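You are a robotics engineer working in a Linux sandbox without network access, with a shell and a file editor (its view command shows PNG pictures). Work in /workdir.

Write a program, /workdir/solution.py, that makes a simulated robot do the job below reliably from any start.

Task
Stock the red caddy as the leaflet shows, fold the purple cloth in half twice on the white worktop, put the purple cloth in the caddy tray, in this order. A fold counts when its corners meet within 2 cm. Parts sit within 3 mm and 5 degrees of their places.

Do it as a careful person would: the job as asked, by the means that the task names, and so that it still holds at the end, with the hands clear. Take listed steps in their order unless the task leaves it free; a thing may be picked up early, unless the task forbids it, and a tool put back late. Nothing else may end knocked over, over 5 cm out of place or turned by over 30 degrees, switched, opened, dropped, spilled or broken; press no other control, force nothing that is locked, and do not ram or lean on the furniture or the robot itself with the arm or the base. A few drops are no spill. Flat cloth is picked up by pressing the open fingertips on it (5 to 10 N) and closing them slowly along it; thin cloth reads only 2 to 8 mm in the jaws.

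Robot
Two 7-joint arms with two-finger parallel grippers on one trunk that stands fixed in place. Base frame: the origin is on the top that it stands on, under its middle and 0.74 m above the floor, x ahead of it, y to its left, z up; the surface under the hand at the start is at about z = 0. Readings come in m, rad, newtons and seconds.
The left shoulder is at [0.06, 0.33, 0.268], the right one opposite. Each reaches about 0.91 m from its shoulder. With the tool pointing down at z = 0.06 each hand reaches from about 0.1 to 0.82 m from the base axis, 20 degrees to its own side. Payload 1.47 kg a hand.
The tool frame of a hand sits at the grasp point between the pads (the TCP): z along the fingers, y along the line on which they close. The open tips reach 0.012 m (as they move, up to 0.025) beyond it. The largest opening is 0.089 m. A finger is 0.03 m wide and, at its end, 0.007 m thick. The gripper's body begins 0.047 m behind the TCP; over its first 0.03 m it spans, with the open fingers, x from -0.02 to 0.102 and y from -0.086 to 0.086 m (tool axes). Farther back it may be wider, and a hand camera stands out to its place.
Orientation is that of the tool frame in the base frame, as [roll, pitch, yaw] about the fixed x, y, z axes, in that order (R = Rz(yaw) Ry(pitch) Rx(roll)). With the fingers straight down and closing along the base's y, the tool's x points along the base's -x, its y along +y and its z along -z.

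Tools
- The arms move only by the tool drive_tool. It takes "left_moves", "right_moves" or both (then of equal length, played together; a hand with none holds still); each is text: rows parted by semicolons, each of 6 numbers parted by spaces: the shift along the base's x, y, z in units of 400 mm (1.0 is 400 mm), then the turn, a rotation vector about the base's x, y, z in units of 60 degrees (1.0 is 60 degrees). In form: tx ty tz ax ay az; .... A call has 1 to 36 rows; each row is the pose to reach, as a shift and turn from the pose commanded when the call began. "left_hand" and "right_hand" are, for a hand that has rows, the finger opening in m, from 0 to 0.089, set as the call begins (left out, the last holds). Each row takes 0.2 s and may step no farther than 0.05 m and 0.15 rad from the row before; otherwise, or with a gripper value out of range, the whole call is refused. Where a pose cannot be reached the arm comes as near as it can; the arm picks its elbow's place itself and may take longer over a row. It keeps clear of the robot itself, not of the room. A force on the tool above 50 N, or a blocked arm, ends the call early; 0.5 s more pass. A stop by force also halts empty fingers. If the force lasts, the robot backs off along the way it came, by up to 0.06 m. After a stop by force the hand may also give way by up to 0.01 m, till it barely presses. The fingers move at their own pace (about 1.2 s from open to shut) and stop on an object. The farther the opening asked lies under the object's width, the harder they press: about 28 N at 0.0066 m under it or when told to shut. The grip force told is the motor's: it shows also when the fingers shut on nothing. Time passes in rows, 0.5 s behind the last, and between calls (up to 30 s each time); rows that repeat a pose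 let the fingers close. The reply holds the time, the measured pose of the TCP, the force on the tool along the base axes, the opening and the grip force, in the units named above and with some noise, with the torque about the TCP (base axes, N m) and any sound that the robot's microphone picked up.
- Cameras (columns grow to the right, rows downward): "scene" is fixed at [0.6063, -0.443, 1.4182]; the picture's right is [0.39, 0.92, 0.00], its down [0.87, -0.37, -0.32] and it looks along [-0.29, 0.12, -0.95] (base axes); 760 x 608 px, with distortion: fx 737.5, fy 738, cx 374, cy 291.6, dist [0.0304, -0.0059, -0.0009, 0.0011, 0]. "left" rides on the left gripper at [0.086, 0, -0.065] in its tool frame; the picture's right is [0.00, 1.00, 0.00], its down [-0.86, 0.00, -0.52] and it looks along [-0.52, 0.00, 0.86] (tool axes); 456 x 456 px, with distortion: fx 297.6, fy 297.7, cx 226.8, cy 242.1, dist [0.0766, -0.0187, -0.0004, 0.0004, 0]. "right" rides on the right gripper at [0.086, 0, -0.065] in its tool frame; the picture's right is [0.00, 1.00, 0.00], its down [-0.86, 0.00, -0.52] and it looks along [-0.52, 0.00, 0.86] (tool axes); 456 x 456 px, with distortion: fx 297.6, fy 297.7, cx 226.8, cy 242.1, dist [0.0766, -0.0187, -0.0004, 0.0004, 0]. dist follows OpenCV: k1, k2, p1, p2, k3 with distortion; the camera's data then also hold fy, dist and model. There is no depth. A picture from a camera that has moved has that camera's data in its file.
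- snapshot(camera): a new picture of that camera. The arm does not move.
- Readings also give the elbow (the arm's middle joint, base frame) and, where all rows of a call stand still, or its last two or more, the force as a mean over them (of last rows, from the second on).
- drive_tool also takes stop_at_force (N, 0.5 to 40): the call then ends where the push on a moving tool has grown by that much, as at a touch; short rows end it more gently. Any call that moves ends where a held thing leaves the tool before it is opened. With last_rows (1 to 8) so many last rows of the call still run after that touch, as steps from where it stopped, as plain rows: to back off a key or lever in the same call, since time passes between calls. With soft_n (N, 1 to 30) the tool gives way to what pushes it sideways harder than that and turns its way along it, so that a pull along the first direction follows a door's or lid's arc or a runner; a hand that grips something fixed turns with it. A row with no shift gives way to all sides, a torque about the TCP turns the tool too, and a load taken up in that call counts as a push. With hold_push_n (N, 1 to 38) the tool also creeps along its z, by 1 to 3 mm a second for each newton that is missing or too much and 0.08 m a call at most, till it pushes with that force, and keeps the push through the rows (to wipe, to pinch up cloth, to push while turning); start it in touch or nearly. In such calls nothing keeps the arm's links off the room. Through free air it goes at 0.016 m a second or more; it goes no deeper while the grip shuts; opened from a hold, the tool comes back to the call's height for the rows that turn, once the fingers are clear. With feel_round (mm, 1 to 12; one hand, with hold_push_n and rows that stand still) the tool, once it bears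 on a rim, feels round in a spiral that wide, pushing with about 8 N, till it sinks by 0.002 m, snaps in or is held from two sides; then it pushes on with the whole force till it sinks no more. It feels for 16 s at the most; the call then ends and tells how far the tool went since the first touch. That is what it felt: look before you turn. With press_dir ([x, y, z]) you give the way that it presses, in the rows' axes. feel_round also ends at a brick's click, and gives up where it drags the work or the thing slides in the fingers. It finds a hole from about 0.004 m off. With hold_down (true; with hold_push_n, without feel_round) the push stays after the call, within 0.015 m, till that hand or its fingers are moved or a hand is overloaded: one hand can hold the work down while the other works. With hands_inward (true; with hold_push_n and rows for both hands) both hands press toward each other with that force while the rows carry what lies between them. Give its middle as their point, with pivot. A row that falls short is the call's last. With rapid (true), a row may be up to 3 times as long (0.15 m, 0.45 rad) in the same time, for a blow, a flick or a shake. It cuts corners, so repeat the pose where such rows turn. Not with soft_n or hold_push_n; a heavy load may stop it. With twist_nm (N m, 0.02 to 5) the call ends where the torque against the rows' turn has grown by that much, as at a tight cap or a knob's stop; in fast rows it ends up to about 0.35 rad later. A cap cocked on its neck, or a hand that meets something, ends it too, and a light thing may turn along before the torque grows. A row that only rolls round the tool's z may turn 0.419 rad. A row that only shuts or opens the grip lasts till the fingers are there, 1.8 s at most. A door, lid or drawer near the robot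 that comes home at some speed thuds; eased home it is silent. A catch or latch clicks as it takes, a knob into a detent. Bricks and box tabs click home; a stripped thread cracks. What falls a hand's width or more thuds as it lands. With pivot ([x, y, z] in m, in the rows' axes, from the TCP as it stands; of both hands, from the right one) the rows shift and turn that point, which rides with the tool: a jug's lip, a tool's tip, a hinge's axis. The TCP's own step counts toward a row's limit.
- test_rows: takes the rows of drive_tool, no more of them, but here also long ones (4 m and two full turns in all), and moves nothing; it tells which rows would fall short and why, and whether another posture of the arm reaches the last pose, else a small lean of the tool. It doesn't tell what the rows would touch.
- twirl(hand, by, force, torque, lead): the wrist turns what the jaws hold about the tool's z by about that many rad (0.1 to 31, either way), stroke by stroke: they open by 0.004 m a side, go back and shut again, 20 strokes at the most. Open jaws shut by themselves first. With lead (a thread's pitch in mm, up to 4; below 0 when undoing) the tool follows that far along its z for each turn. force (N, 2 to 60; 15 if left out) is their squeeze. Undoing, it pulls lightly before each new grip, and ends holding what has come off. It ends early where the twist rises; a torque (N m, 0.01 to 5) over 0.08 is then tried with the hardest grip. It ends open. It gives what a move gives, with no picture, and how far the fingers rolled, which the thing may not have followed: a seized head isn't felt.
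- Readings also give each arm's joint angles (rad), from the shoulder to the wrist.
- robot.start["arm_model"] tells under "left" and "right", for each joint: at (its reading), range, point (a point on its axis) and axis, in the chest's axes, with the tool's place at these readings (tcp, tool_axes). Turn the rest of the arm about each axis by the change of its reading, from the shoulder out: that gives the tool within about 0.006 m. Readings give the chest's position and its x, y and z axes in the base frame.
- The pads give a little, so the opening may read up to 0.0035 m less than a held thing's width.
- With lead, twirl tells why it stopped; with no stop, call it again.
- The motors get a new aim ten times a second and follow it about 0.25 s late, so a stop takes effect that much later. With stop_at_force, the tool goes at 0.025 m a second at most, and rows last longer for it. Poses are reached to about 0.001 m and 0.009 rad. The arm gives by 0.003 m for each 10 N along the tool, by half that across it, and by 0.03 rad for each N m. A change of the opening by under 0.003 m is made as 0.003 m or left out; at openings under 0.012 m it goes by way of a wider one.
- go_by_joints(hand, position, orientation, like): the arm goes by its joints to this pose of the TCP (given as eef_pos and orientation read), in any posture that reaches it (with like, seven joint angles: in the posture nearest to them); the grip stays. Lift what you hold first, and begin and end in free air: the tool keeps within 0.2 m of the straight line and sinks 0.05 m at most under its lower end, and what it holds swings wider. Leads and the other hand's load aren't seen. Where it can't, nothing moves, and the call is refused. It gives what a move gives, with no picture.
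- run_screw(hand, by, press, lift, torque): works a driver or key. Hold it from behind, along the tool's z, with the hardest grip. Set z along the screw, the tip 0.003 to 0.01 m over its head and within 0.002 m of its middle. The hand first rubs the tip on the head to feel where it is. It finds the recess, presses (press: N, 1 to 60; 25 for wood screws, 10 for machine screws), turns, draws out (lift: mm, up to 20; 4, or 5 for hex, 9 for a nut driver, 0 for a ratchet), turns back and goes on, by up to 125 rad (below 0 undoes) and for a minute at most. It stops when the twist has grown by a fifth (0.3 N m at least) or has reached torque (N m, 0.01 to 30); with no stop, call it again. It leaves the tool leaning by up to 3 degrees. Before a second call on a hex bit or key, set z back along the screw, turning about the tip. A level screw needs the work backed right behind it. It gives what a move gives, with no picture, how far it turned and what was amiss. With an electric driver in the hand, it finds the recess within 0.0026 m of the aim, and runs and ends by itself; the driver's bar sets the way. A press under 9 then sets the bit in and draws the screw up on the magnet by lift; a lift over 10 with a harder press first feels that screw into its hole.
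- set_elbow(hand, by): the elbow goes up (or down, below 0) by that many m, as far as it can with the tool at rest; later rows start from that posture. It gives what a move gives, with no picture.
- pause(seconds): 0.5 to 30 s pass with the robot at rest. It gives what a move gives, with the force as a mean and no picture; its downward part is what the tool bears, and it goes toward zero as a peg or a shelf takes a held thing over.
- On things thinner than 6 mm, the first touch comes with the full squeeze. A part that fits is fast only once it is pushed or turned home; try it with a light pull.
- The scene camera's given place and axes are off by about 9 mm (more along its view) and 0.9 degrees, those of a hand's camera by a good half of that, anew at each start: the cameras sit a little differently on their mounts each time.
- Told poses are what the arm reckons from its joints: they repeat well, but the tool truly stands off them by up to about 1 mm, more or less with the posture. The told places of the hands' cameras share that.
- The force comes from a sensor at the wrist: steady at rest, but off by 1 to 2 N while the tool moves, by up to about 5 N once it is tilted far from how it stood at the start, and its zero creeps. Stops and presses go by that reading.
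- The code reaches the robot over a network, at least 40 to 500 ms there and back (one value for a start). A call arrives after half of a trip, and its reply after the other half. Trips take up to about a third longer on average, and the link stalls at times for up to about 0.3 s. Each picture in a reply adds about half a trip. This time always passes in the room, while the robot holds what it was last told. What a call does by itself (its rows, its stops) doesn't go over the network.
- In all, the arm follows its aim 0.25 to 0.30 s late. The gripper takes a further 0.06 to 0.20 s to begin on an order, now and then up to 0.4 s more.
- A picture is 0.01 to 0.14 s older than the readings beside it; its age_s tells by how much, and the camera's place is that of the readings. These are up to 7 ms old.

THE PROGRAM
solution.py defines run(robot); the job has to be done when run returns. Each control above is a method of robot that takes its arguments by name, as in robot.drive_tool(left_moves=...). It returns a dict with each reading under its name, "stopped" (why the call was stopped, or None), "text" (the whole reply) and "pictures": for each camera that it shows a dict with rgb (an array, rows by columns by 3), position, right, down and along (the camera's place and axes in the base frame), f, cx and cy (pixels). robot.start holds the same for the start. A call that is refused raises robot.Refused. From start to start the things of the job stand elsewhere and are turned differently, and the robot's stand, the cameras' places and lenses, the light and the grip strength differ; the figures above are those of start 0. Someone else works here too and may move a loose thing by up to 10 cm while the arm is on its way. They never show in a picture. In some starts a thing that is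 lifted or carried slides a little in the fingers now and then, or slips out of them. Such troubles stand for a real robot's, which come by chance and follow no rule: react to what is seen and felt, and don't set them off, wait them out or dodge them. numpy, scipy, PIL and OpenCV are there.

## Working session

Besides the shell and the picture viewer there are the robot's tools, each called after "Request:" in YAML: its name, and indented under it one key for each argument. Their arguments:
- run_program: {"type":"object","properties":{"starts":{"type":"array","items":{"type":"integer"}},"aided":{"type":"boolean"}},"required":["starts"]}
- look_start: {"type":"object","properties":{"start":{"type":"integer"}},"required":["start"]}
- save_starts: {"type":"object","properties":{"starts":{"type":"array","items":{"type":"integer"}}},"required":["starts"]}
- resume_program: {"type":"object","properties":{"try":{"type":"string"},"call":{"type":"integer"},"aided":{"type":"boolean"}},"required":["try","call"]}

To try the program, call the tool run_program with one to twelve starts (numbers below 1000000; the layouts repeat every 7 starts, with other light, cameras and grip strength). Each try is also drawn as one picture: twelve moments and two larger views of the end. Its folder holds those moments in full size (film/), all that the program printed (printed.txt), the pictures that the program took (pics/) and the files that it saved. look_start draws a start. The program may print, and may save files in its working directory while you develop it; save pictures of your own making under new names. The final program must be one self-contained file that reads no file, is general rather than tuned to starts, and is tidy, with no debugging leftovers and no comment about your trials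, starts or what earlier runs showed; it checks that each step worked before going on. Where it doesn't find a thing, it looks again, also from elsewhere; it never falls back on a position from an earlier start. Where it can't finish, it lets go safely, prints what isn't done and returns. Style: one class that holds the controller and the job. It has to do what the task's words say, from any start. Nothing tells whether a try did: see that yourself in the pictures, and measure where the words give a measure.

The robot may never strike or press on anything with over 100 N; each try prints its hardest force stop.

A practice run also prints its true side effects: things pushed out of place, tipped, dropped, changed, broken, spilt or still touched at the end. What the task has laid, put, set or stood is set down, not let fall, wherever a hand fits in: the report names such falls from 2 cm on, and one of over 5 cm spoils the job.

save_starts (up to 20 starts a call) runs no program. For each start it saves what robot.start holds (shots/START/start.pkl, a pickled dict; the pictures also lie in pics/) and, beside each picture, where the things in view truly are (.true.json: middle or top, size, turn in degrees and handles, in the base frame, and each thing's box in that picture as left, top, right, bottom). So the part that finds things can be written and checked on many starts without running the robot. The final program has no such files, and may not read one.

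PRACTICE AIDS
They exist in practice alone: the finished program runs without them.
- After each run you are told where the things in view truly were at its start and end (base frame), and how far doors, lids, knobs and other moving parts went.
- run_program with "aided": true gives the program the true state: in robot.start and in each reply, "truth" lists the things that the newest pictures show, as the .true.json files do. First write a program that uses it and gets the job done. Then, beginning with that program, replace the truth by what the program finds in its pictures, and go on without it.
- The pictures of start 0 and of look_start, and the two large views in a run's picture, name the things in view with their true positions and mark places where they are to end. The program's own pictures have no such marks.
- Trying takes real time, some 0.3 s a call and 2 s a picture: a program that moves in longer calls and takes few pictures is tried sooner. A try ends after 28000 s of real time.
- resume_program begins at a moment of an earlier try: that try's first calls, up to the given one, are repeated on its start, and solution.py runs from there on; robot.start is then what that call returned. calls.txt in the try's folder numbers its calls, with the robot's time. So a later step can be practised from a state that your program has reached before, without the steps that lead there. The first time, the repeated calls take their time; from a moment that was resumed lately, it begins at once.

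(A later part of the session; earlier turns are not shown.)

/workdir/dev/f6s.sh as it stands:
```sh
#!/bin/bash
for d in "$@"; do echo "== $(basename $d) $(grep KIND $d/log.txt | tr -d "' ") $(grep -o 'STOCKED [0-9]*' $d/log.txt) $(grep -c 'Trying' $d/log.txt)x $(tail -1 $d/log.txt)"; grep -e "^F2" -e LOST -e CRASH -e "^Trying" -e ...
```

Request:
run_program:
  starts: [134,135,136,137,138,139,140,141,142,143,144,145]
  aided: true

```text
start 134: the program ran to its end; ended at 324 s after 167 calls; force stops 0; side effects: none; picture: runs/089_start134/film.png
truly, at the start (base frame, m): cleaner can middle [0.162, -0.429, 0.067], turned 122.0 degrees; dye can middle [0.072, -0.643, 0.067], turned 143.0 degrees; developer can middle [-0.009, -0.491, 0.067], turned 146.0 degrees; pocket lamp middle [0.207, -0.605, 0.052], turned 119.0 degrees; marking crayon middle [0.259, -0.405, 0.043], turned 79.0 degrees; purple cloth middle [0.227, -0.266, 0.019], its own corners [[0.198, -0.319, 0.001], [0.143, -0.22, 0.001], [0.334, -0.242, 0.001], [0.223, -0.389, 0.002]], 28% lying open; white worktop top [0.044, -0.24, 0.0], turned 90.0 degrees; caddy tray top [0.254, 0.095, 0.004], turned 90.0 degrees; clipboard middle [-0.148, -0.73, 0.009], turned 94.0 degrees; red caddy middle [0.217, 0.095, 0.021], turned 90.0 degrees
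truly, at the end (base frame, m): cleaner can middle [0.109, -0.004, 0.071], turned 169.0 degrees; dye can middle [0.107, 0.058, 0.071], turned -49.0 degrees; developer can middle [0.108, 0.158, 0.071], turned -61.0 degrees; pocket lamp middle [0.109, 0.108, 0.056], turned -87.0 degrees; marking crayon middle [0.108, 0.205, 0.047], turned 23.0 degrees; purple cloth middle [0.323, -0.388, 0.013], its own corners [[0.299, -0.313, 0.017], [0.356, -0.191, 0.001], [0.366, -0.446, 0.001], [0.325, -0.603, 0.017]], 38% lying open; white worktop top [0.044, -0.24, 0.0], turned 90.0 degrees; caddy tray top [0.255, 0.095, 0.004], turned 90.0 degrees

start 135: the program ran to its end; ended at 512 s after 271 calls; force stops 0; side effects: none; picture: runs/089_start135/film.png
truly, at the start (base frame, m): cleaner can middle [0.177, -0.435, 0.067], turned 121.0 degrees; dye can middle [0.081, -0.662, 0.067], turned 121.0 degrees; developer can middle [0.086, -0.477, 0.067], turned 155.0 degrees; pocket lamp middle [0.163, -0.543, 0.052], turned 89.0 degrees; marking crayon middle [0.228, -0.609, 0.043], turned 125.0 degrees; purple cloth middle [0.227, -0.266, 0.019], its own corners [[0.198, -0.319, 0.001], [0.143, -0.22, 0.001], [0.334, -0.243, 0.001], [0.223, -0.389, 0.002]], 28% lying open; white worktop top [0.044, -0.24, 0.0], turned 90.0 degrees; caddy tray top [0.255, 0.095, 0.004], turned 90.0 degrees; red caddy middle [0.217, 0.095, 0.021], turned 90.0 degrees; clipboard middle [-0.148, -0.73, 0.009], turned 94.0 degrees
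truly, at the end (base frame, m): cleaner can middle [0.107, -0.003, 0.071], turned 160.0 degrees; dye can middle [0.108, 0.058, 0.071], turned -69.0 degrees; developer can middle [0.108, 0.158, 0.071], turned -101.0 degrees; pocket lamp middle [0.108, 0.107, 0.056], turned -124.0 degrees; marking crayon middle [0.108, 0.204, 0.047], turned 108.0 degrees; purple cloth middle [0.291, -0.245, 0.01], its own corners [[0.323, -0.32, 0.001], [0.31, -0.31, 0.004], [0.386, -0.288, 0.001], [0.372, -0.317, 0.001]], 27% lying open; white worktop top [0.044, -0.24, 0.0], turned 90.0 degrees; caddy tray top [0.255, 0.095, 0.004], turned 90.0 degrees; red caddy middle [0.217, 0.095, 0.021], turned 90.0 degrees

start 136: the program ran to its end; ended at 490 s after 241 calls; force stops 0; side effects: none; picture: runs/089_start136/film.png
truly, at the start (base frame, m): cleaner can middle [0.204, -0.557, 0.067], turned 148.0 degrees; dye can middle [0.108, -0.674, 0.067], turned 88.0 degrees; developer can middle [0.174, -0.39, 0.067], turned 120.0 degrees; pocket lamp middle [0.205, -0.682, 0.052], turned 96.0 degrees; marking crayon middle [0.367, -0.449, 0.043], turned 64.0 degrees; purple cloth middle [0.227, -0.266, 0.019], its own corners [[0.198, -0.319, 0.001], [0.143, -0.22, 0.001], [0.334, -0.242, 0.001], [0.223, -0.389, 0.002]], 28% lying open; white worktop top [0.044, -0.24, 0.0], turned 90.0 degrees; caddy tray top [0.254, 0.095, 0.004], turned 90.0 degrees; red caddy middle [0.217, 0.095, 0.021], turned 90.0 degrees; clipboard middle [-0.148, -0.73, 0.009], turned 94.0 degrees
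truly, at the end (base frame, m): cleaner can middle [0.107, -0.003, 0.071], turned -136.0 degrees; dye can middle [0.108, 0.058, 0.071], turned -111.0 degrees; developer can middle [0.107, 0.156, 0.071], turned -136.0 degrees; pocket lamp middle [0.107, 0.108, 0.056], turned -108.0 degrees; marking crayon middle [0.108, 0.205, 0.047], turned 0.0 degrees; purple cloth middle [0.29, -0.242, 0.01], its own corners [[0.321, -0.314, 0.011], [0.329, -0.301, 0.001], [0.365, -0.298, 0.014], [0.377, -0.305, 0.003]], 26% lying open; white worktop top [0.044, -0.24, 0.0], turned 90.0 degrees; caddy tray top [0.255, 0.095, 0.004], turned 90.0 degrees; red caddy middle [0.217, 0.095, 0.021], turned 90.0 degrees

start 137: the program ran to its end; ended at 510 s after 248 calls; force stops 0; side effects: none; picture: runs/089_start137/film.png
truly, at the start (base frame, m): cleaner can middle [0.342, -0.459, 0.067], turned 99.0 degrees; dye can middle [0.081, -0.7, 0.067], turned 114.0 degrees; developer can middle [0.011, -0.541, 0.067], turned 148.0 degrees; pocket lamp middle [0.145, -0.571, 0.052], turned 84.0 degrees; marking crayon middle [0.195, -0.607, 0.043], turned 69.0 degrees; purple cloth middle [0.227, -0.266, 0.019], its own corners [[0.198, -0.319, 0.001], [0.143, -0.22, 0.001], [0.334, -0.243, 0.001], [0.223, -0.389, 0.002]], 28% lying open; white worktop top [0.044, -0.24, 0.0], turned 90.0 degrees; caddy tray top [0.255, 0.095, 0.004], turned 90.0 degrees; red caddy middle [0.217, 0.095, 0.021], turned 90.0 degrees; clipboard middle [-0.148, -0.73, 0.009], turned 94.0 degrees
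truly, at the end (base frame, m): cleaner can middle [0.107, -0.002, 0.071], turned 142.0 degrees; dye can middle [0.109, 0.058, 0.071], turned -76.0 degrees; developer can middle [0.108, 0.157, 0.071], turned -26.0 degrees; pocket lamp middle [0.108, 0.108, 0.056], turned -123.0 degrees; purple cloth middle [0.307, -0.233, 0.004], its own corners [[0.38, -0.318, 0.004], [0.385, -0.296, 0.001], [0.39, -0.29, 0.001], [0.387, -0.302, 0.007]], 26% lying open; white worktop top [0.044, -0.24, 0.0], turned 90.0 degrees; caddy tray top [0.255, 0.095, 0.004], turned 90.0 degrees; red caddy middle [0.217, 0.095, 0.021], turned 90.0 degrees

start 138: the program ran to its end; ended at 486 s after 252 calls; force stops 0; side effects: none; picture: runs/089_start138/film.png
truly, at the start (base frame, m): cleaner can middle [0.207, -0.451, 0.067], turned 92.0 degrees; dye can middle [0.094, -0.624, 0.067], turned 150.0 degrees; developer can middle [0.216, -0.559, 0.067], turned 143.0 degrees; pocket lamp middle [0.243, -0.643, 0.052], turned 64.0 degrees; marking crayon middle [0.339, -0.518, 0.043], turned 58.0 degrees; purple cloth middle [0.227, -0.266, 0.019], its own corners [[0.198, -0.319, 0.001], [0.143, -0.22, 0.001], [0.334, -0.242, 0.001], [0.223, -0.389, 0.002]], 28% lying open; white worktop top [0.044, -0.24, 0.0], turned 90.0 degrees; clipboard middle [-0.148, -0.73, 0.009], turned 94.0 degrees; red caddy middle [0.217, 0.095, 0.021], turned 90.0 degrees
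truly, at the end (base frame, m): cleaner can middle [0.107, -0.003, 0.071], turned 144.0 degrees; dye can middle [0.108, 0.058, 0.071], turned -43.0 degrees; developer can middle [0.108, 0.156, 0.071], turned -78.0 degrees; pocket lamp middle [0.107, 0.107, 0.056], turned -152.0 degrees; marking crayon middle [0.109, 0.204, 0.047], turned 15.0 degrees; purple cloth middle [0.286, -0.24, 0.011], its own corners [[0.3, -0.353, 0.004], [0.274, -0.329, 0.001], [0.379, -0.301, 0.003], [0.382, -0.295, 0.004]], 28% lying open; white worktop top [0.044, -0.24, 0.0], turned 90.0 degrees; caddy tray top [0.255, 0.095, 0.004], turned 90.0 degrees; red caddy middle [0.217, 0.095, 0.021], turned 90.0 degrees

start 139: the program ran to its end; ended at 676 s after 329 calls; force stops 0; side effects: none; picture: runs/089_start139/film.png
truly, at the start (base frame, m): cleaner can middle [0.228, -0.463, 0.067], turned 131.0 degrees; dye can middle [0.075, -0.676, 0.067], turned 136.0 degrees; developer can middle [0.033, -0.518, 0.067], turned 167.0 degrees; pocket lamp middle [0.115, -0.518, 0.052], turned 96.0 degrees; marking crayon middle [0.355, -0.521, 0.043], turned 116.0 degrees; purple cloth middle [0.227, -0.266, 0.019], its own corners [[0.198, -0.319, 0.001], [0.143, -0.22, 0.001], [0.334, -0.242, 0.001], [0.223, -0.389, 0.002]], 28% lying open; white worktop top [0.044, -0.24, 0.0], turned 90.0 degrees; caddy tray top [0.254, 0.095, 0.004], turned 90.0 degrees; clipboard middle [-0.148, -0.73, 0.009], turned 94.0 degrees; red caddy middle [0.217, 0.095, 0.021], turned 90.0 degrees
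truly, at the end (base frame, m): cleaner can middle [0.107, -0.003, 0.071], turned -173.0 degrees; dye can middle [0.107, 0.057, 0.071], turned -52.0 degrees; developer can middle [0.107, 0.156, 0.071], turned -89.0 degrees; pocket lamp middle [0.108, 0.109, 0.056], turned -106.0 degrees; marking crayon middle [0.107, 0.204, 0.047], turned 68.0 degrees; purple cloth middle [0.292, -0.24, 0.009], its own corners [[0.302, -0.343, 0.001], [0.288, -0.318, 0.002], [0.377, -0.304, 0.002], [0.385, -0.294, 0.001]], 28% lying open; white worktop top [0.044, -0.24, 0.0], turned 90.0 degrees; caddy tray top [0.254, 0.095, 0.004], turned 90.0 degrees; red caddy middle [0.217, 0.095, 0.021], turned 90.0 degrees

start 140: the program ran to its end; ended at 690 s after 388 calls; force stops 0; side effects: none; picture: runs/089_start140/film.png
truly, at the start (base frame, m): cleaner can middle [0.195, -0.527, 0.067], turned 83.0 degrees; dye can middle [0.066, -0.681, 0.067], turned 103.0 degrees; developer can middle [0.158, -0.412, 0.067], turned 142.0 degrees; pocket lamp middle [0.324, -0.622, 0.052], turned 75.0 degrees; marking crayon middle [0.267, -0.491, 0.043], turned 96.0 degrees; purple cloth middle [0.227, -0.266, 0.019], its own corners [[0.198, -0.319, 0.001], [0.143, -0.22, 0.001], [0.334, -0.243, 0.001], [0.223, -0.389, 0.002]], 28% lying open; white worktop top [0.044, -0.24, 0.0], turned 90.0 degrees; caddy tray top [0.255, 0.095, 0.004], turned 90.0 degrees; clipboard middle [-0.148, -0.73, 0.009], turned 94.0 degrees; red caddy middle [0.217, 0.095, 0.021], turned 90.0 degrees
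truly, at the end (base frame, m): cleaner can middle [0.108, -0.003, 0.071], turned -60.0 degrees; dye can middle [0.108, 0.058, 0.071], turned -84.0 degrees; developer can middle [0.109, 0.157, 0.071], turned -64.0 degrees; pocket lamp middle [0.109, 0.108, 0.056], turned -154.0 degrees; marking crayon middle [0.108, 0.204, 0.047], turned 31.0 degrees; purple cloth middle [0.308, -0.227, 0.006], its own corners [[0.392, -0.302, 0.002], [0.382, -0.288, 0.001], [0.386, -0.279, 0.001], [0.398, -0.286, 0.006]], 26% lying open; white worktop top [0.044, -0.24, 0.0], turned 90.0 degrees; caddy tray top [0.255, 0.095, 0.004], turned 90.0 degrees; red caddy middle [0.217, 0.095, 0.021], turned 90.0 degrees

start 141: the program ran to its end; ended at 472 s after 256 calls; force stops 0; side effects: none; picture: runs/089_start141/film.png
truly, at the start (base frame, m): cleaner can middle [0.162, -0.429, 0.067], turned 122.0 degrees; dye can middle [0.072, -0.643, 0.067], turned 143.0 degrees; developer can middle [-0.009, -0.491, 0.067], turned 146.0 degrees; pocket lamp middle [0.207, -0.605, 0.052], turned 119.0 degrees; marking crayon middle [0.259, -0.405, 0.043], turned 79.0 degrees; purple cloth middle [0.227, -0.266, 0.019], its own corners [[0.198, -0.319, 0.001], [0.143, -0.22, 0.001], [0.334, -0.242, 0.001], [0.223, -0.389, 0.002]], 28% lying open; white worktop top [0.044, -0.24, 0.0], turned 90.0 degrees; caddy tray top [0.254, 0.095, 0.004], turned 90.0 degrees; clipboard middle [-0.148, -0.73, 0.009], turned 94.0 degrees; red caddy middle [0.217, 0.095, 0.021], turned 90.0 degrees
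truly, at the end (base frame, m): cleaner can middle [0.107, -0.002, 0.071], turned 178.0 degrees; dye can middle [0.108, 0.058, 0.071], turned -46.0 degrees; purple cloth middle [0.303, -0.224, 0.004], its own corners [[0.374, -0.309, 0.005], [0.382, -0.289, 0.001], [0.387, -0.283, 0.001], [0.384, -0.292, 0.007]], 27% lying open; white worktop top [0.044, -0.24, 0.0], turned 90.0 degrees; red caddy middle [0.217, 0.095, 0.021], turned 90.0 degrees

start 142: the program ran to its end; ended at 471 s after 252 calls; force stops 0; side effects: none; picture: runs/089_start142/film.png
truly, at the start (base frame, m): cleaner can middle [0.177, -0.435, 0.067], turned 121.0 degrees; dye can middle [0.081, -0.662, 0.067], turned 121.0 degrees; developer can middle [0.086, -0.477, 0.067], turned 155.0 degrees; pocket lamp middle [0.163, -0.543, 0.052], turned 89.0 degrees; marking crayon middle [0.228, -0.609, 0.043], turned 125.0 degrees; purple cloth middle [0.227, -0.266, 0.019], its own corners [[0.198, -0.319, 0.001], [0.143, -0.22, 0.001], [0.334, -0.243, 0.001], [0.223, -0.389, 0.002]], 28% lying open; white worktop top [0.044, -0.24, 0.0], turned 90.0 degrees; caddy tray top [0.255, 0.095, 0.004], turned 90.0 degrees; clipboard middle [-0.148, -0.73, 0.009], turned 94.0 degrees; red caddy middle [0.217, 0.095, 0.021], turned 90.0 degrees
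truly, at the end (base frame, m): cleaner can middle [0.108, -0.003, 0.071], turned 159.0 degrees; dye can middle [0.109, 0.059, 0.071], turned -69.0 degrees; developer can middle [0.107, 0.158, 0.071], turned -61.0 degrees; pocket lamp middle [0.107, 0.108, 0.056], turned -123.0 degrees; marking crayon middle [0.109, 0.204, 0.047], turned 107.0 degrees; purple cloth middle [0.309, -0.226, 0.003], its own corners [[0.398, -0.29, 0.007], [0.389, -0.289, 0.001], [0.394, -0.284, 0.001], [0.397, -0.289, 0.008]], 26% lying open; white worktop top [0.044, -0.24, 0.0], turned 90.0 degrees; caddy tray top [0.255, 0.095, 0.004], turned 90.0 degrees; red caddy middle [0.217, 0.095, 0.021], turned 90.0 degrees

start 143: the program ran to its end; ended at 524 s after 271 calls; force stops 1, the hardest at 57 N; side effects: none; picture: runs/089_start143/film.png
truly, at the start (base frame, m): cleaner can middle [0.204, -0.557, 0.067], turned 148.0 degrees; dye can middle [0.107, -0.674, 0.067], turned 88.0 degrees; developer can middle [0.173, -0.39, 0.067], turned 120.0 degrees; pocket lamp middle [0.205, -0.682, 0.052], turned 96.0 degrees; marking crayon middle [0.367, -0.449, 0.043], turned 64.0 degrees; purple cloth middle [0.227, -0.266, 0.019], its own corners [[0.198, -0.319, 0.001], [0.143, -0.22, 0.001], [0.334, -0.243, 0.001], [0.223, -0.389, 0.002]], 28% lying open; white worktop top [0.044, -0.24, 0.0], turned 90.0 degrees; caddy tray top [0.255, 0.095, 0.004], turned 90.0 degrees; clipboard middle [-0.148, -0.73, 0.009], turned 94.0 degrees; red caddy middle [0.217, 0.095, 0.021], turned 90.0 degrees
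truly, at the end (base frame, m): cleaner can middle [0.091, -0.007, 0.071], turned -142.0 degrees; dye can middle [0.098, 0.053, 0.071], turned -115.0 degrees; developer can middle [0.111, 0.153, 0.071], turned 82.0 degrees; pocket lamp middle [0.105, 0.103, 0.056], turned -116.0 degrees; marking crayon middle [0.117, 0.201, 0.047], turned -7.0 degrees; purple cloth middle [0.255, -0.279, 0.005], its own corners [[0.267, -0.439, 0.001], [0.268, -0.128, 0.001], [0.282, -0.125, 0.001], [0.277, -0.437, 0.001]], 41% lying open; white worktop top [0.044, -0.24, 0.0], turned 90.0 degrees; caddy tray top [0.248, 0.073, 0.004], turned 83.0 degrees; red caddy middle [0.211, 0.077, 0.021], turned 83.0 degrees

start 144: the program ran to its end; ended at 904 s after 490 calls; force stops 0; side effects: none; picture: runs/089_start144/film.png
truly, at the start (base frame, m): cleaner can middle [0.342, -0.459, 0.067], turned 99.0 degrees; dye can middle [0.081, -0.7, 0.067], turned 114.0 degrees; developer can middle [0.011, -0.541, 0.067], turned 148.0 degrees; pocket lamp middle [0.145, -0.571, 0.052], turned 84.0 degrees; marking crayon middle [0.195, -0.607, 0.043], turned 69.0 degrees; purple cloth middle [0.227, -0.266, 0.019], its own corners [[0.198, -0.319, 0.001], [0.143, -0.22, 0.001], [0.334, -0.243, 0.001], [0.223, -0.389, 0.002]], 28% lying open; white worktop top [0.044, -0.24, 0.0], turned 90.0 degrees; caddy tray top [0.255, 0.095, 0.004], turned 90.0 degrees; red caddy middle [0.217, 0.095, 0.021], turned 90.0 degrees; clipboard middle [-0.148, -0.73, 0.009], turned 94.0 degrees
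truly, at the end (base frame, m): cleaner can middle [0.174, -0.005, 0.071], turned 140.0 degrees; dye can middle [0.173, 0.057, 0.071], turned 14.0 degrees; developer can middle [0.171, 0.155, 0.071], turned -31.0 degrees; pocket lamp middle [0.172, 0.106, 0.056], turned -116.0 degrees; marking crayon middle [0.169, 0.202, 0.047], turned 119.0 degrees; purple cloth middle [0.301, -0.246, 0.006], its own corners [[0.364, -0.339, 0.001], [0.381, -0.306, 0.001], [0.388, -0.301, 0.002], [0.382, -0.313, 0.003]], 27% lying open; white worktop top [0.044, -0.24, 0.0], turned 90.0 degrees; caddy tray top [0.319, 0.097, 0.004], turned 92.0 degrees; red caddy middle [0.281, 0.096, 0.021], turned 92.0 degrees

start 145: the program ran to its end; ended at 533 s after 261 calls; force stops 0; side effects: none; picture: runs/089_start145/film.png
truly, at the start (base frame, m): cleaner can middle [0.207, -0.451, 0.067], turned 92.0 degrees; dye can middle [0.094, -0.624, 0.067], turned 150.0 degrees; developer can middle [0.216, -0.559, 0.067], turned 142.0 degrees; pocket lamp middle [0.242, -0.643, 0.052], turned 64.0 degrees; marking crayon middle [0.339, -0.518, 0.043], turned 58.0 degrees; purple cloth middle [0.227, -0.266, 0.019], its own corners [[0.198, -0.319, 0.001], [0.143, -0.22, 0.001], [0.334, -0.243, 0.001], [0.223, -0.389, 0.002]], 28% lying open; white worktop top [0.044, -0.24, 0.0], turned 90.0 degrees; caddy tray top [0.255, 0.095, 0.004], turned 90.0 degrees; clipboard middle [-0.148, -0.73, 0.009], turned 94.0 degrees; red caddy middle [0.217, 0.095, 0.021], turned 90.0 degrees
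truly, at the end (base frame, m): cleaner can middle [0.107, -0.003, 0.071], turned 150.0 degrees; dye can middle [0.108, 0.058, 0.071], turned -43.0 degrees; developer can middle [0.107, 0.156, 0.071], turned -78.0 degrees; pocket lamp middle [0.107, 0.108, 0.056], turned -152.0 degrees; marking crayon middle [0.108, 0.204, 0.047], turned 14.0 degrees; purple cloth middle [0.324, -0.233, 0.002], its own corners [[0.393, -0.394, 0.001], [0.4, -0.083, 0.005], [0.401, -0.079, 0.007], [0.396, -0.389, 0.002]], 51% lying open; white worktop top [0.044, -0.24, 0.0], turned 90.0 degrees; caddy tray top [0.255, 0.095, 0.004], turned 90.0 degrees; red caddy middle [0.217, 0.095, 0.021], turned 90.0 degrees
```

```bash
cd /workdir; dev/f6s.sh runs/089_*
```

```text
== 089_start134 KIND{w:0.045,dy:0.001} STOCKED 237 1x real 392
Trying again: the cloth slipped out of a hand
LOST
== 089_start135 KIND{w:0.049,dy:0.0025} STOCKED 280 1x real 654
Trying again: the developer can is not where it was
  strip y [-394.  -84.  -81. -390.] x [394 399 401 395] seen [-390.1  -79.5 -386.7  -75.4]
  pressed left [ 386.5 -233.2    4.2] w 49.7 right [ 257.6 -230.7    3.1] w 48.8
  shut w 10.1 7.6 y [-380 -105 -104 -375] x [387 401 403 389] z [1 6 9 2] max 277
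  hang w 9.5 7.6 y [-235 -211 -222 -235] x [341 332 392 381] z [ 1  4 36 21] max 69
  end y [-320 -310 -288 -317] x [323 310 386 372] z [1 4 1 1] max 79
== 089_start136 KIND{w:0.052,dy:0.0,lat:0.05} STOCKED 247 0x real 723
  strip y [-390.  -78.  -77. -386.] x [395 395 397 395] seen [-388.1  -76.  -386.6  -73.8]
  pressed left [ 386.4 -233.     4.5] w 52.4 right [ 255.3 -230.     2.8] w 52.4
  shut w 9.9 6.8 y [-372 -100  -99 -368] x [393 397 398 394] z [ 1  5 11  3] max 273
  hang w 9.2 6.8 y [-248 -217 -219 -243] x [317 326 371 393] z [ 1  6 27 37] max 84
  end y [-314 -301 -298 -305] x [321 329 365 377] z [11  1 14  3] max 57
== 089_start137 KIND{w:0.06,dy:-0.003,lat:0.05} STOCKED 268 1x real 709
Trying again: the right hand could not get to its place
  strip y [-393.  -80.  -76. -387.] x [392 396 398 395] seen [-390.6  -74.2 -386.3  -72.7]
  pressed left [ 384.4 -236.2    4.7] w 60.0 right [ 253.5 -229.8    3. ] w 60.3
  shut w 3.9 5.1 y [-376 -110 -107 -367] x [386 401 403 391] z [1 6 8 2] max 270
  hang w 3.9 5.1 y [-244 -236 -229 -242] x [382 389 397 394] z [20 38 39 38] max 28
  end y [-318 -296 -290 -302] x [380 385 390 387] z [4 1 1 7] max 30
== 089_start138 KIND{w:0.07,dy:-0.002} STOCKED 253 1x real 691
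Trying again: the right hand could not get to its place
  strip y [-392.  -81.  -75. -388.] x [394 396 400 395] seen [-391.   -76.7 -387.4  -73.9]
  pressed left [ 386.7 -236.7    4.2] w 69.5 right [ 254.5 -230.4    2.7] w 70.4
  shut w 9.5 3.6 y [-366 -114 -109 -360] x [397 404 408 400] z [1 6 7 2] max 257
  hang w 9.5 3.6 y [-249 -248 -231 -240] x [337 319 392 402] z [ 1  5 33 45] max 92
  end y [-353 -329 -301 -295] x [300 274 379 382] z [4 1 3 4] max 113
== 089_start139 KIND{w:0.076,dy:-0.002,rw:0.06} STOCKED 412 2x real 795
Trying again: stopped in row 17 (right hand): the held thing left the tool; the commanded pose is now the measured one
Trying again: the developer can slid in the fingers
  strip y [-393.  -81.  -75. -388.] x [394 397 398 396] seen [-391.3  -76.2 -387.4  -74.7]
  pressed left [ 386.6 -236.4    3.9] w 76.0 right [ 255.2 -231.     3.1] w 60.4
  shut w 10.0 4.1 y [-365 -115 -109 -357] x [399 404 405 401] z [1 6 7 2] max 256
  hang w 10.0 4.1 y [-259 -244 -231 -237] x [336 325 391 404] z [ 1  7 34 49] max 90
  end y [-343 -318 -304 -294] x [302 288 377 385] z [1 2 2 1] max 100
== 089_start140 KIND{w:0.076,dy:0.0,lat:-0.05} STOCKED 455 4x real 808
Trying again: stopped in row 8 (right hand): the held thing left the tool; the commanded pose is now the measured one
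Trying again: stopped in row 5 (right hand): the held thing left the tool; the commanded pose is now the measured one
Trying again: the developer can slid in the fingers
Trying again: the right hand could not get to its place
  strip y [-398.  -89.  -84. -391.] x [391 402 403 394] seen [-395.6  -80.7 -388.2  -73.4]
  pressed left [ 389.  -238.7    3.7] w 75.9 right [ 257.3 -230.7    2.8] w 76.2
  shut w 5.2 5.9 y [-373 -126 -123 -359] x [387 405 407 394] z [1 6 8 2] max 251
  hang w 4.8 5.9 y [-245 -235 -234 -241] x [397 395 398 406] z [33 49 51 53] max 22
  end y [-302 -288 -279 -286] x [392 382 386 398] z [2 1 1 6] max 24
== 089_start141 KIND{w:0.085,dy:0.0} STOCKED 246 1x real 645
Trying again: the right hand could not get to its place
  strip y [-393.  -84.  -81. -390.] x [394 399 401 395] seen [-390.7  -79.8 -387.5  -74.3]
  pressed left [ 387.9 -234.8    3. ] w 85.1 right [ 254.7 -230.7    2.3] w 86.1
  shut w 5.0 9.9 y [-361 -123 -121 -353] x [392 404 406 396] z [ 1  6 10  2] max 241
  hang w 5.0 9.2 y [-243 -237 -225 -241] x [380 400 403 390] z [32 49 48 49] max 33
  end y [-309 -289 -283 -292] x [374 382 387 384] z [5 1 1 7] max 29
== 089_start142 KIND{w:0.085,dy:-0.003,rw:0.06} STOCKED 242 0x real 690
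  strip y [-393.  -81.  -78. -391.] x [393 397 399 394] seen [-390.5  -79.2 -386.6  -73.6]
  pressed left [ 386.3 -238.     3.6] w 84.4 right [ 255.5 -230.6    3.2] w 60.0
  shut w 4.9 4.2 y [-358 -125 -122 -355] x [403 409 412 404] z [2 5 7 3] max 236
  hang w 4.9 4.2 y [-251 -240 -240 -254] x [406 401 404 408] z [46 49 50 50] max 16
  end y [-290 -289 -284 -289] x [398 389 394 397] z [7 1 1 8] max 11
== 089_start143 KIND{w:0.0415,dy:0.0,lat:0.08} STOCKED 348 3x real 642
Trying again: stopped in row 11 (right hand): the held thing left the tool; the commanded pose is now the measured one
Trying again: the right hand could not get to its place
Trying again: the cloth slipped out of a hand
LOST
== 089_start144 KIND{w:0.045,dy:0.001,inset:0.005} STOCKED 662 5x real 1009
Trying again: stopped in row 16 (right hand): the held thing left the tool; the commanded pose is now the measured one
Trying again: stopped in row 8 (right hand): the held thing left the tool; the commanded pose is now the measured one
Trying again: the dye can does not show in its socket
Trying again: stopped in row 13 (right hand): the held thing left the tool; the commanded pose is now the measured one
Trying again: the crayon was not between the fingers
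  strip y [-395.  -85.  -79. -389.] x [392 402 404 395] seen [-392.   -79.3 -387.7  -74. ]
  pressed left [ 395.7 -235.6    3.9] w 44.8 right [ 256.5 -230.8    2.6] w 45.1
  shut w 6.4 4.5 y [-389 -104  -98 -382] x [385 406 408 389] z [1 6 8 2] max 292
  hang w 3.6 4.5 y [-240 -231 -230 -234] x [383 405 408 400] z [ 1 28 28 24] max 38
  end y [-339 -306 -301 -313] x [364 381 388 382] z [1 1 2 3] max 45
== 089_start145 KIND{w:0.045,dy:0.001,inset:0.022} STOCKED 269 3x real 670
Trying again: the right hand could not get to its place
  strip y [-394.  -83.  -79. -388.] x [393 399 401 396] seen [-392.   -78.  -386.5  -73.3]
Trying again: the right hand can't get down to the cloth
  strip y [-394.  -82.  -79. -389.] x [393 400 401 396] seen [-392.2  -77.7 -386.6  -73.6]
Trying again: the right hand can't get down to the cloth
LOST
```

```bash
cd /workdir; for s in 137 138 141; do sed -n '1,/STOCKED/p' runs/089_start$s/log.txt | grep -B2 -A1 -m1 SHORT | cut -c1-200; done; echo; sed -n '1,/STOCKED/p' runs/089_start144/log.txt | cut -c1-170; echo; sed -n '/STOCKED/,$p' runs/089_start134/log.txt | cut -c1-170
```

```text
[240 s27] measure_held crayon view -> True
[247 s27] lower_into_socket crayon -> True
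  [251.3]  drive_tool right [0.1712 0.2226 0.1352] w 0.0357 F [-0.1, -0.5, 0.1] q [-0.92 -0.66  2.11  1.76  0.63  1.08  2.33] SHORT 
      ['right hand out of reach, approached as far as the arm can: row 5 (row 5: the arm would meet the other arm; short by 0.022 m and 0.0 rad)']
[226 s27] measure_held crayon view -> True
[233 s27] lower_into_socket crayon -> True
  [236.7]  drive_tool right [0.1423 0.2129 0.1352] w 0.0355 F [0.0, 0.2, 0.2] q [-0.84 -0.63  2.08  1.82  0.63  1.07  2.37] SHORT 
      ['right hand out of reach, approached as far as the arm can: row 3 (row 3: the arm would meet the other arm; short by 0.01 m and 0.0 rad)']
[220 s27] measure_held crayon view -> True
[227 s27] lower_into_socket crayon -> True
  [230.4]  drive_tool right [0.1636 0.2198 0.1351] w 0.0356 F [-0.1, 0.4, 0.4] q [-0.91 -0.66  2.1   1.77  0.63  1.09  2.34] SHORT 
      ['right hand out of reach, approached as far as the arm can: row 4 (row 4: the arm would meet the other arm; short by 0.01 m and 0.0 rad)']

KIND {'w': 0.045, 'dy': 0.001, 'inset': 0.005}
[68 s15] measure_held cleaner can view -> True
[76 s15] lower_into_socket cleaner can -> True
  [108.7]  drive_tool right [ 0.2167 -0.0991  0.1911] w 0.0277 F [-0.1, -0.3, 0.1] q [-0.05 -1.03  0.86  2.66  0.72  1.37 -0.8 ]  stopped in row 16 (right hand): the held
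Trying again: stopped in row 16 (right hand): the held thing left the tool; the commanded pose is now the measured one
[176 s32] measure_held dye can view -> True
[183 s32] set_in_tray dye can -> None
[211 s36] measure_held dye can view -> True
[218 s36] set_in_tray dye can -> None
[218 s36] stand_up dye can -> None
  [230.8]  drive_tool right [0.1787 0.0594 0.1742] w 0.0168 F [-0.2, 0.2, 0.1] q [ 1.28 -0.14 -0.    2.36  0.    0.92 -0.76]  stopped in row 8 (right hand): the held thin
Trying again: stopped in row 8 (right hand): the held thing left the tool; the commanded pose is now the measured one
[301 s52] measure_held dye can view -> True
[307 s52] set_in_tray dye can -> None
[336 s56] measure_held dye can view -> False
[342 s56] set_in_tray dye can -> None
[342 s56] stand_up dye can -> None
[361 s58] measure_held dye can view -> True
[369 s58] lower_into_socket dye can -> True
Trying again: the dye can does not show in its socket
[427 s64] measure_held developer can view -> True
[436 s64] lower_into_socket developer can -> True
[468 s67] measure_held lamp view -> True
[476 s67] lower_into_socket lamp -> True
  [502.2]  drive_tool right [ 0.2375 -0.4374  0.148 ] w 0.0 F [-0.8, 0.3, -0.2] q [ 0.28 -1.27 -0.79  2.93 -0.75  1.42  0.67]  stopped in row 13 (right hand): the held th
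Trying again: stopped in row 13 (right hand): the held thing left the tool; the commanded pose is now the measured one
[558] stand_up TROUBLE the crayon was not between the fingers
Trying again: the crayon was not between the fingers
[626 s98] measure_held crayon view -> True
  [632.0] set_in_tray drive_tool right [0.3355 0.1052 0.1175] w 0.0535 F [-0.3, -0.2, -0.9] q [ 0.86  1.29  0.32  0.42 -0.08  2.28  0.3 ] SHORT 
      ['right hand out of reach, approached as far as the arm can: row 2 (row 2: the arm is stretched; short by 0.013 m and 0.0 rad)']
[632 s98] set_in_tray crayon -> None
[632 s98] stand_up crayon -> None
[648 s100] measure_held crayon view -> True
[655 s100] lower_into_socket crayon -> True
STOCKED 662.5 real 604 {'left': [[194.0, 188.0, 169.0], [-0.00049, -0.00068, 0.00285, 0.00533, -0.00719, -0.00896], [0.17376, 0.09264, 1.99912]], 'right': [[215.0, 201.0,

STOCKED 237.9 real 220 {'left': [[219.0, 206.0, 181.0], [0.00332, 0.00215, 0.00342, 0.00934, 0.00769, 0.00347], [0.10591, 0.09452, 0.00792]], 'right': [[185.0, 177.0, 157
[244 s29] view [[198,-319,1],[143,-220,1],[334,-242,1],[223,-389,2]] sides [114 206 227 180] stray 24 gaps [ 74 113 192]
     tip left [ 0.333 -0.243] @-54 [29 20] corner 2 at 1 mm
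     pinch left [ 344 -237   -1] yaw -14 w 1.9
[273 s31] view [[196,-317,1],[145,-238,1],[334,-124,50],[334,-393,2]] sides [105 233 312 234] stray 28 gaps [ 94 158 273]
     tip right [ 0.333 -0.393] @-60 [32 28] corner 3 at 1 mm
     pinch right [ 323 -375    1] yaw -63 w 1.9
  [291.3] stretch drive_tool left [ 0.3011 -0.1015  0.3536] w 0.0 F [0.0, 0.2, 0.2] q [ 1.28  0.06 -0.22  1.61  0.01  1.47  2.57]  stopped in row 12 (left hand): the held
  [291.3] stretch drive_tool right [ 0.2997 -0.3558  0.3549] w 0.0019 F [-0.1, 0.3, -0.1] q [-0.2  -0.8   0.05  2.33  0.04  1.62  1.39]  stopped in row 12 (left hand): th
[291] stretch TROUBLE the cloth slipped out of a hand
[291] next_step TROUBLE the cloth slipped out of a hand
Trying again: the cloth slipped out of a hand
[317 s32] lay_alone right -> None
[317 s32] put_down  -> None
[324 s34] view [[299,-313,17],[356,-191,1],[366,-446,1],[325,-603,17]] sides [166 221 515 202] stray 32 gaps [136 150 413]
LOST
real 392
```

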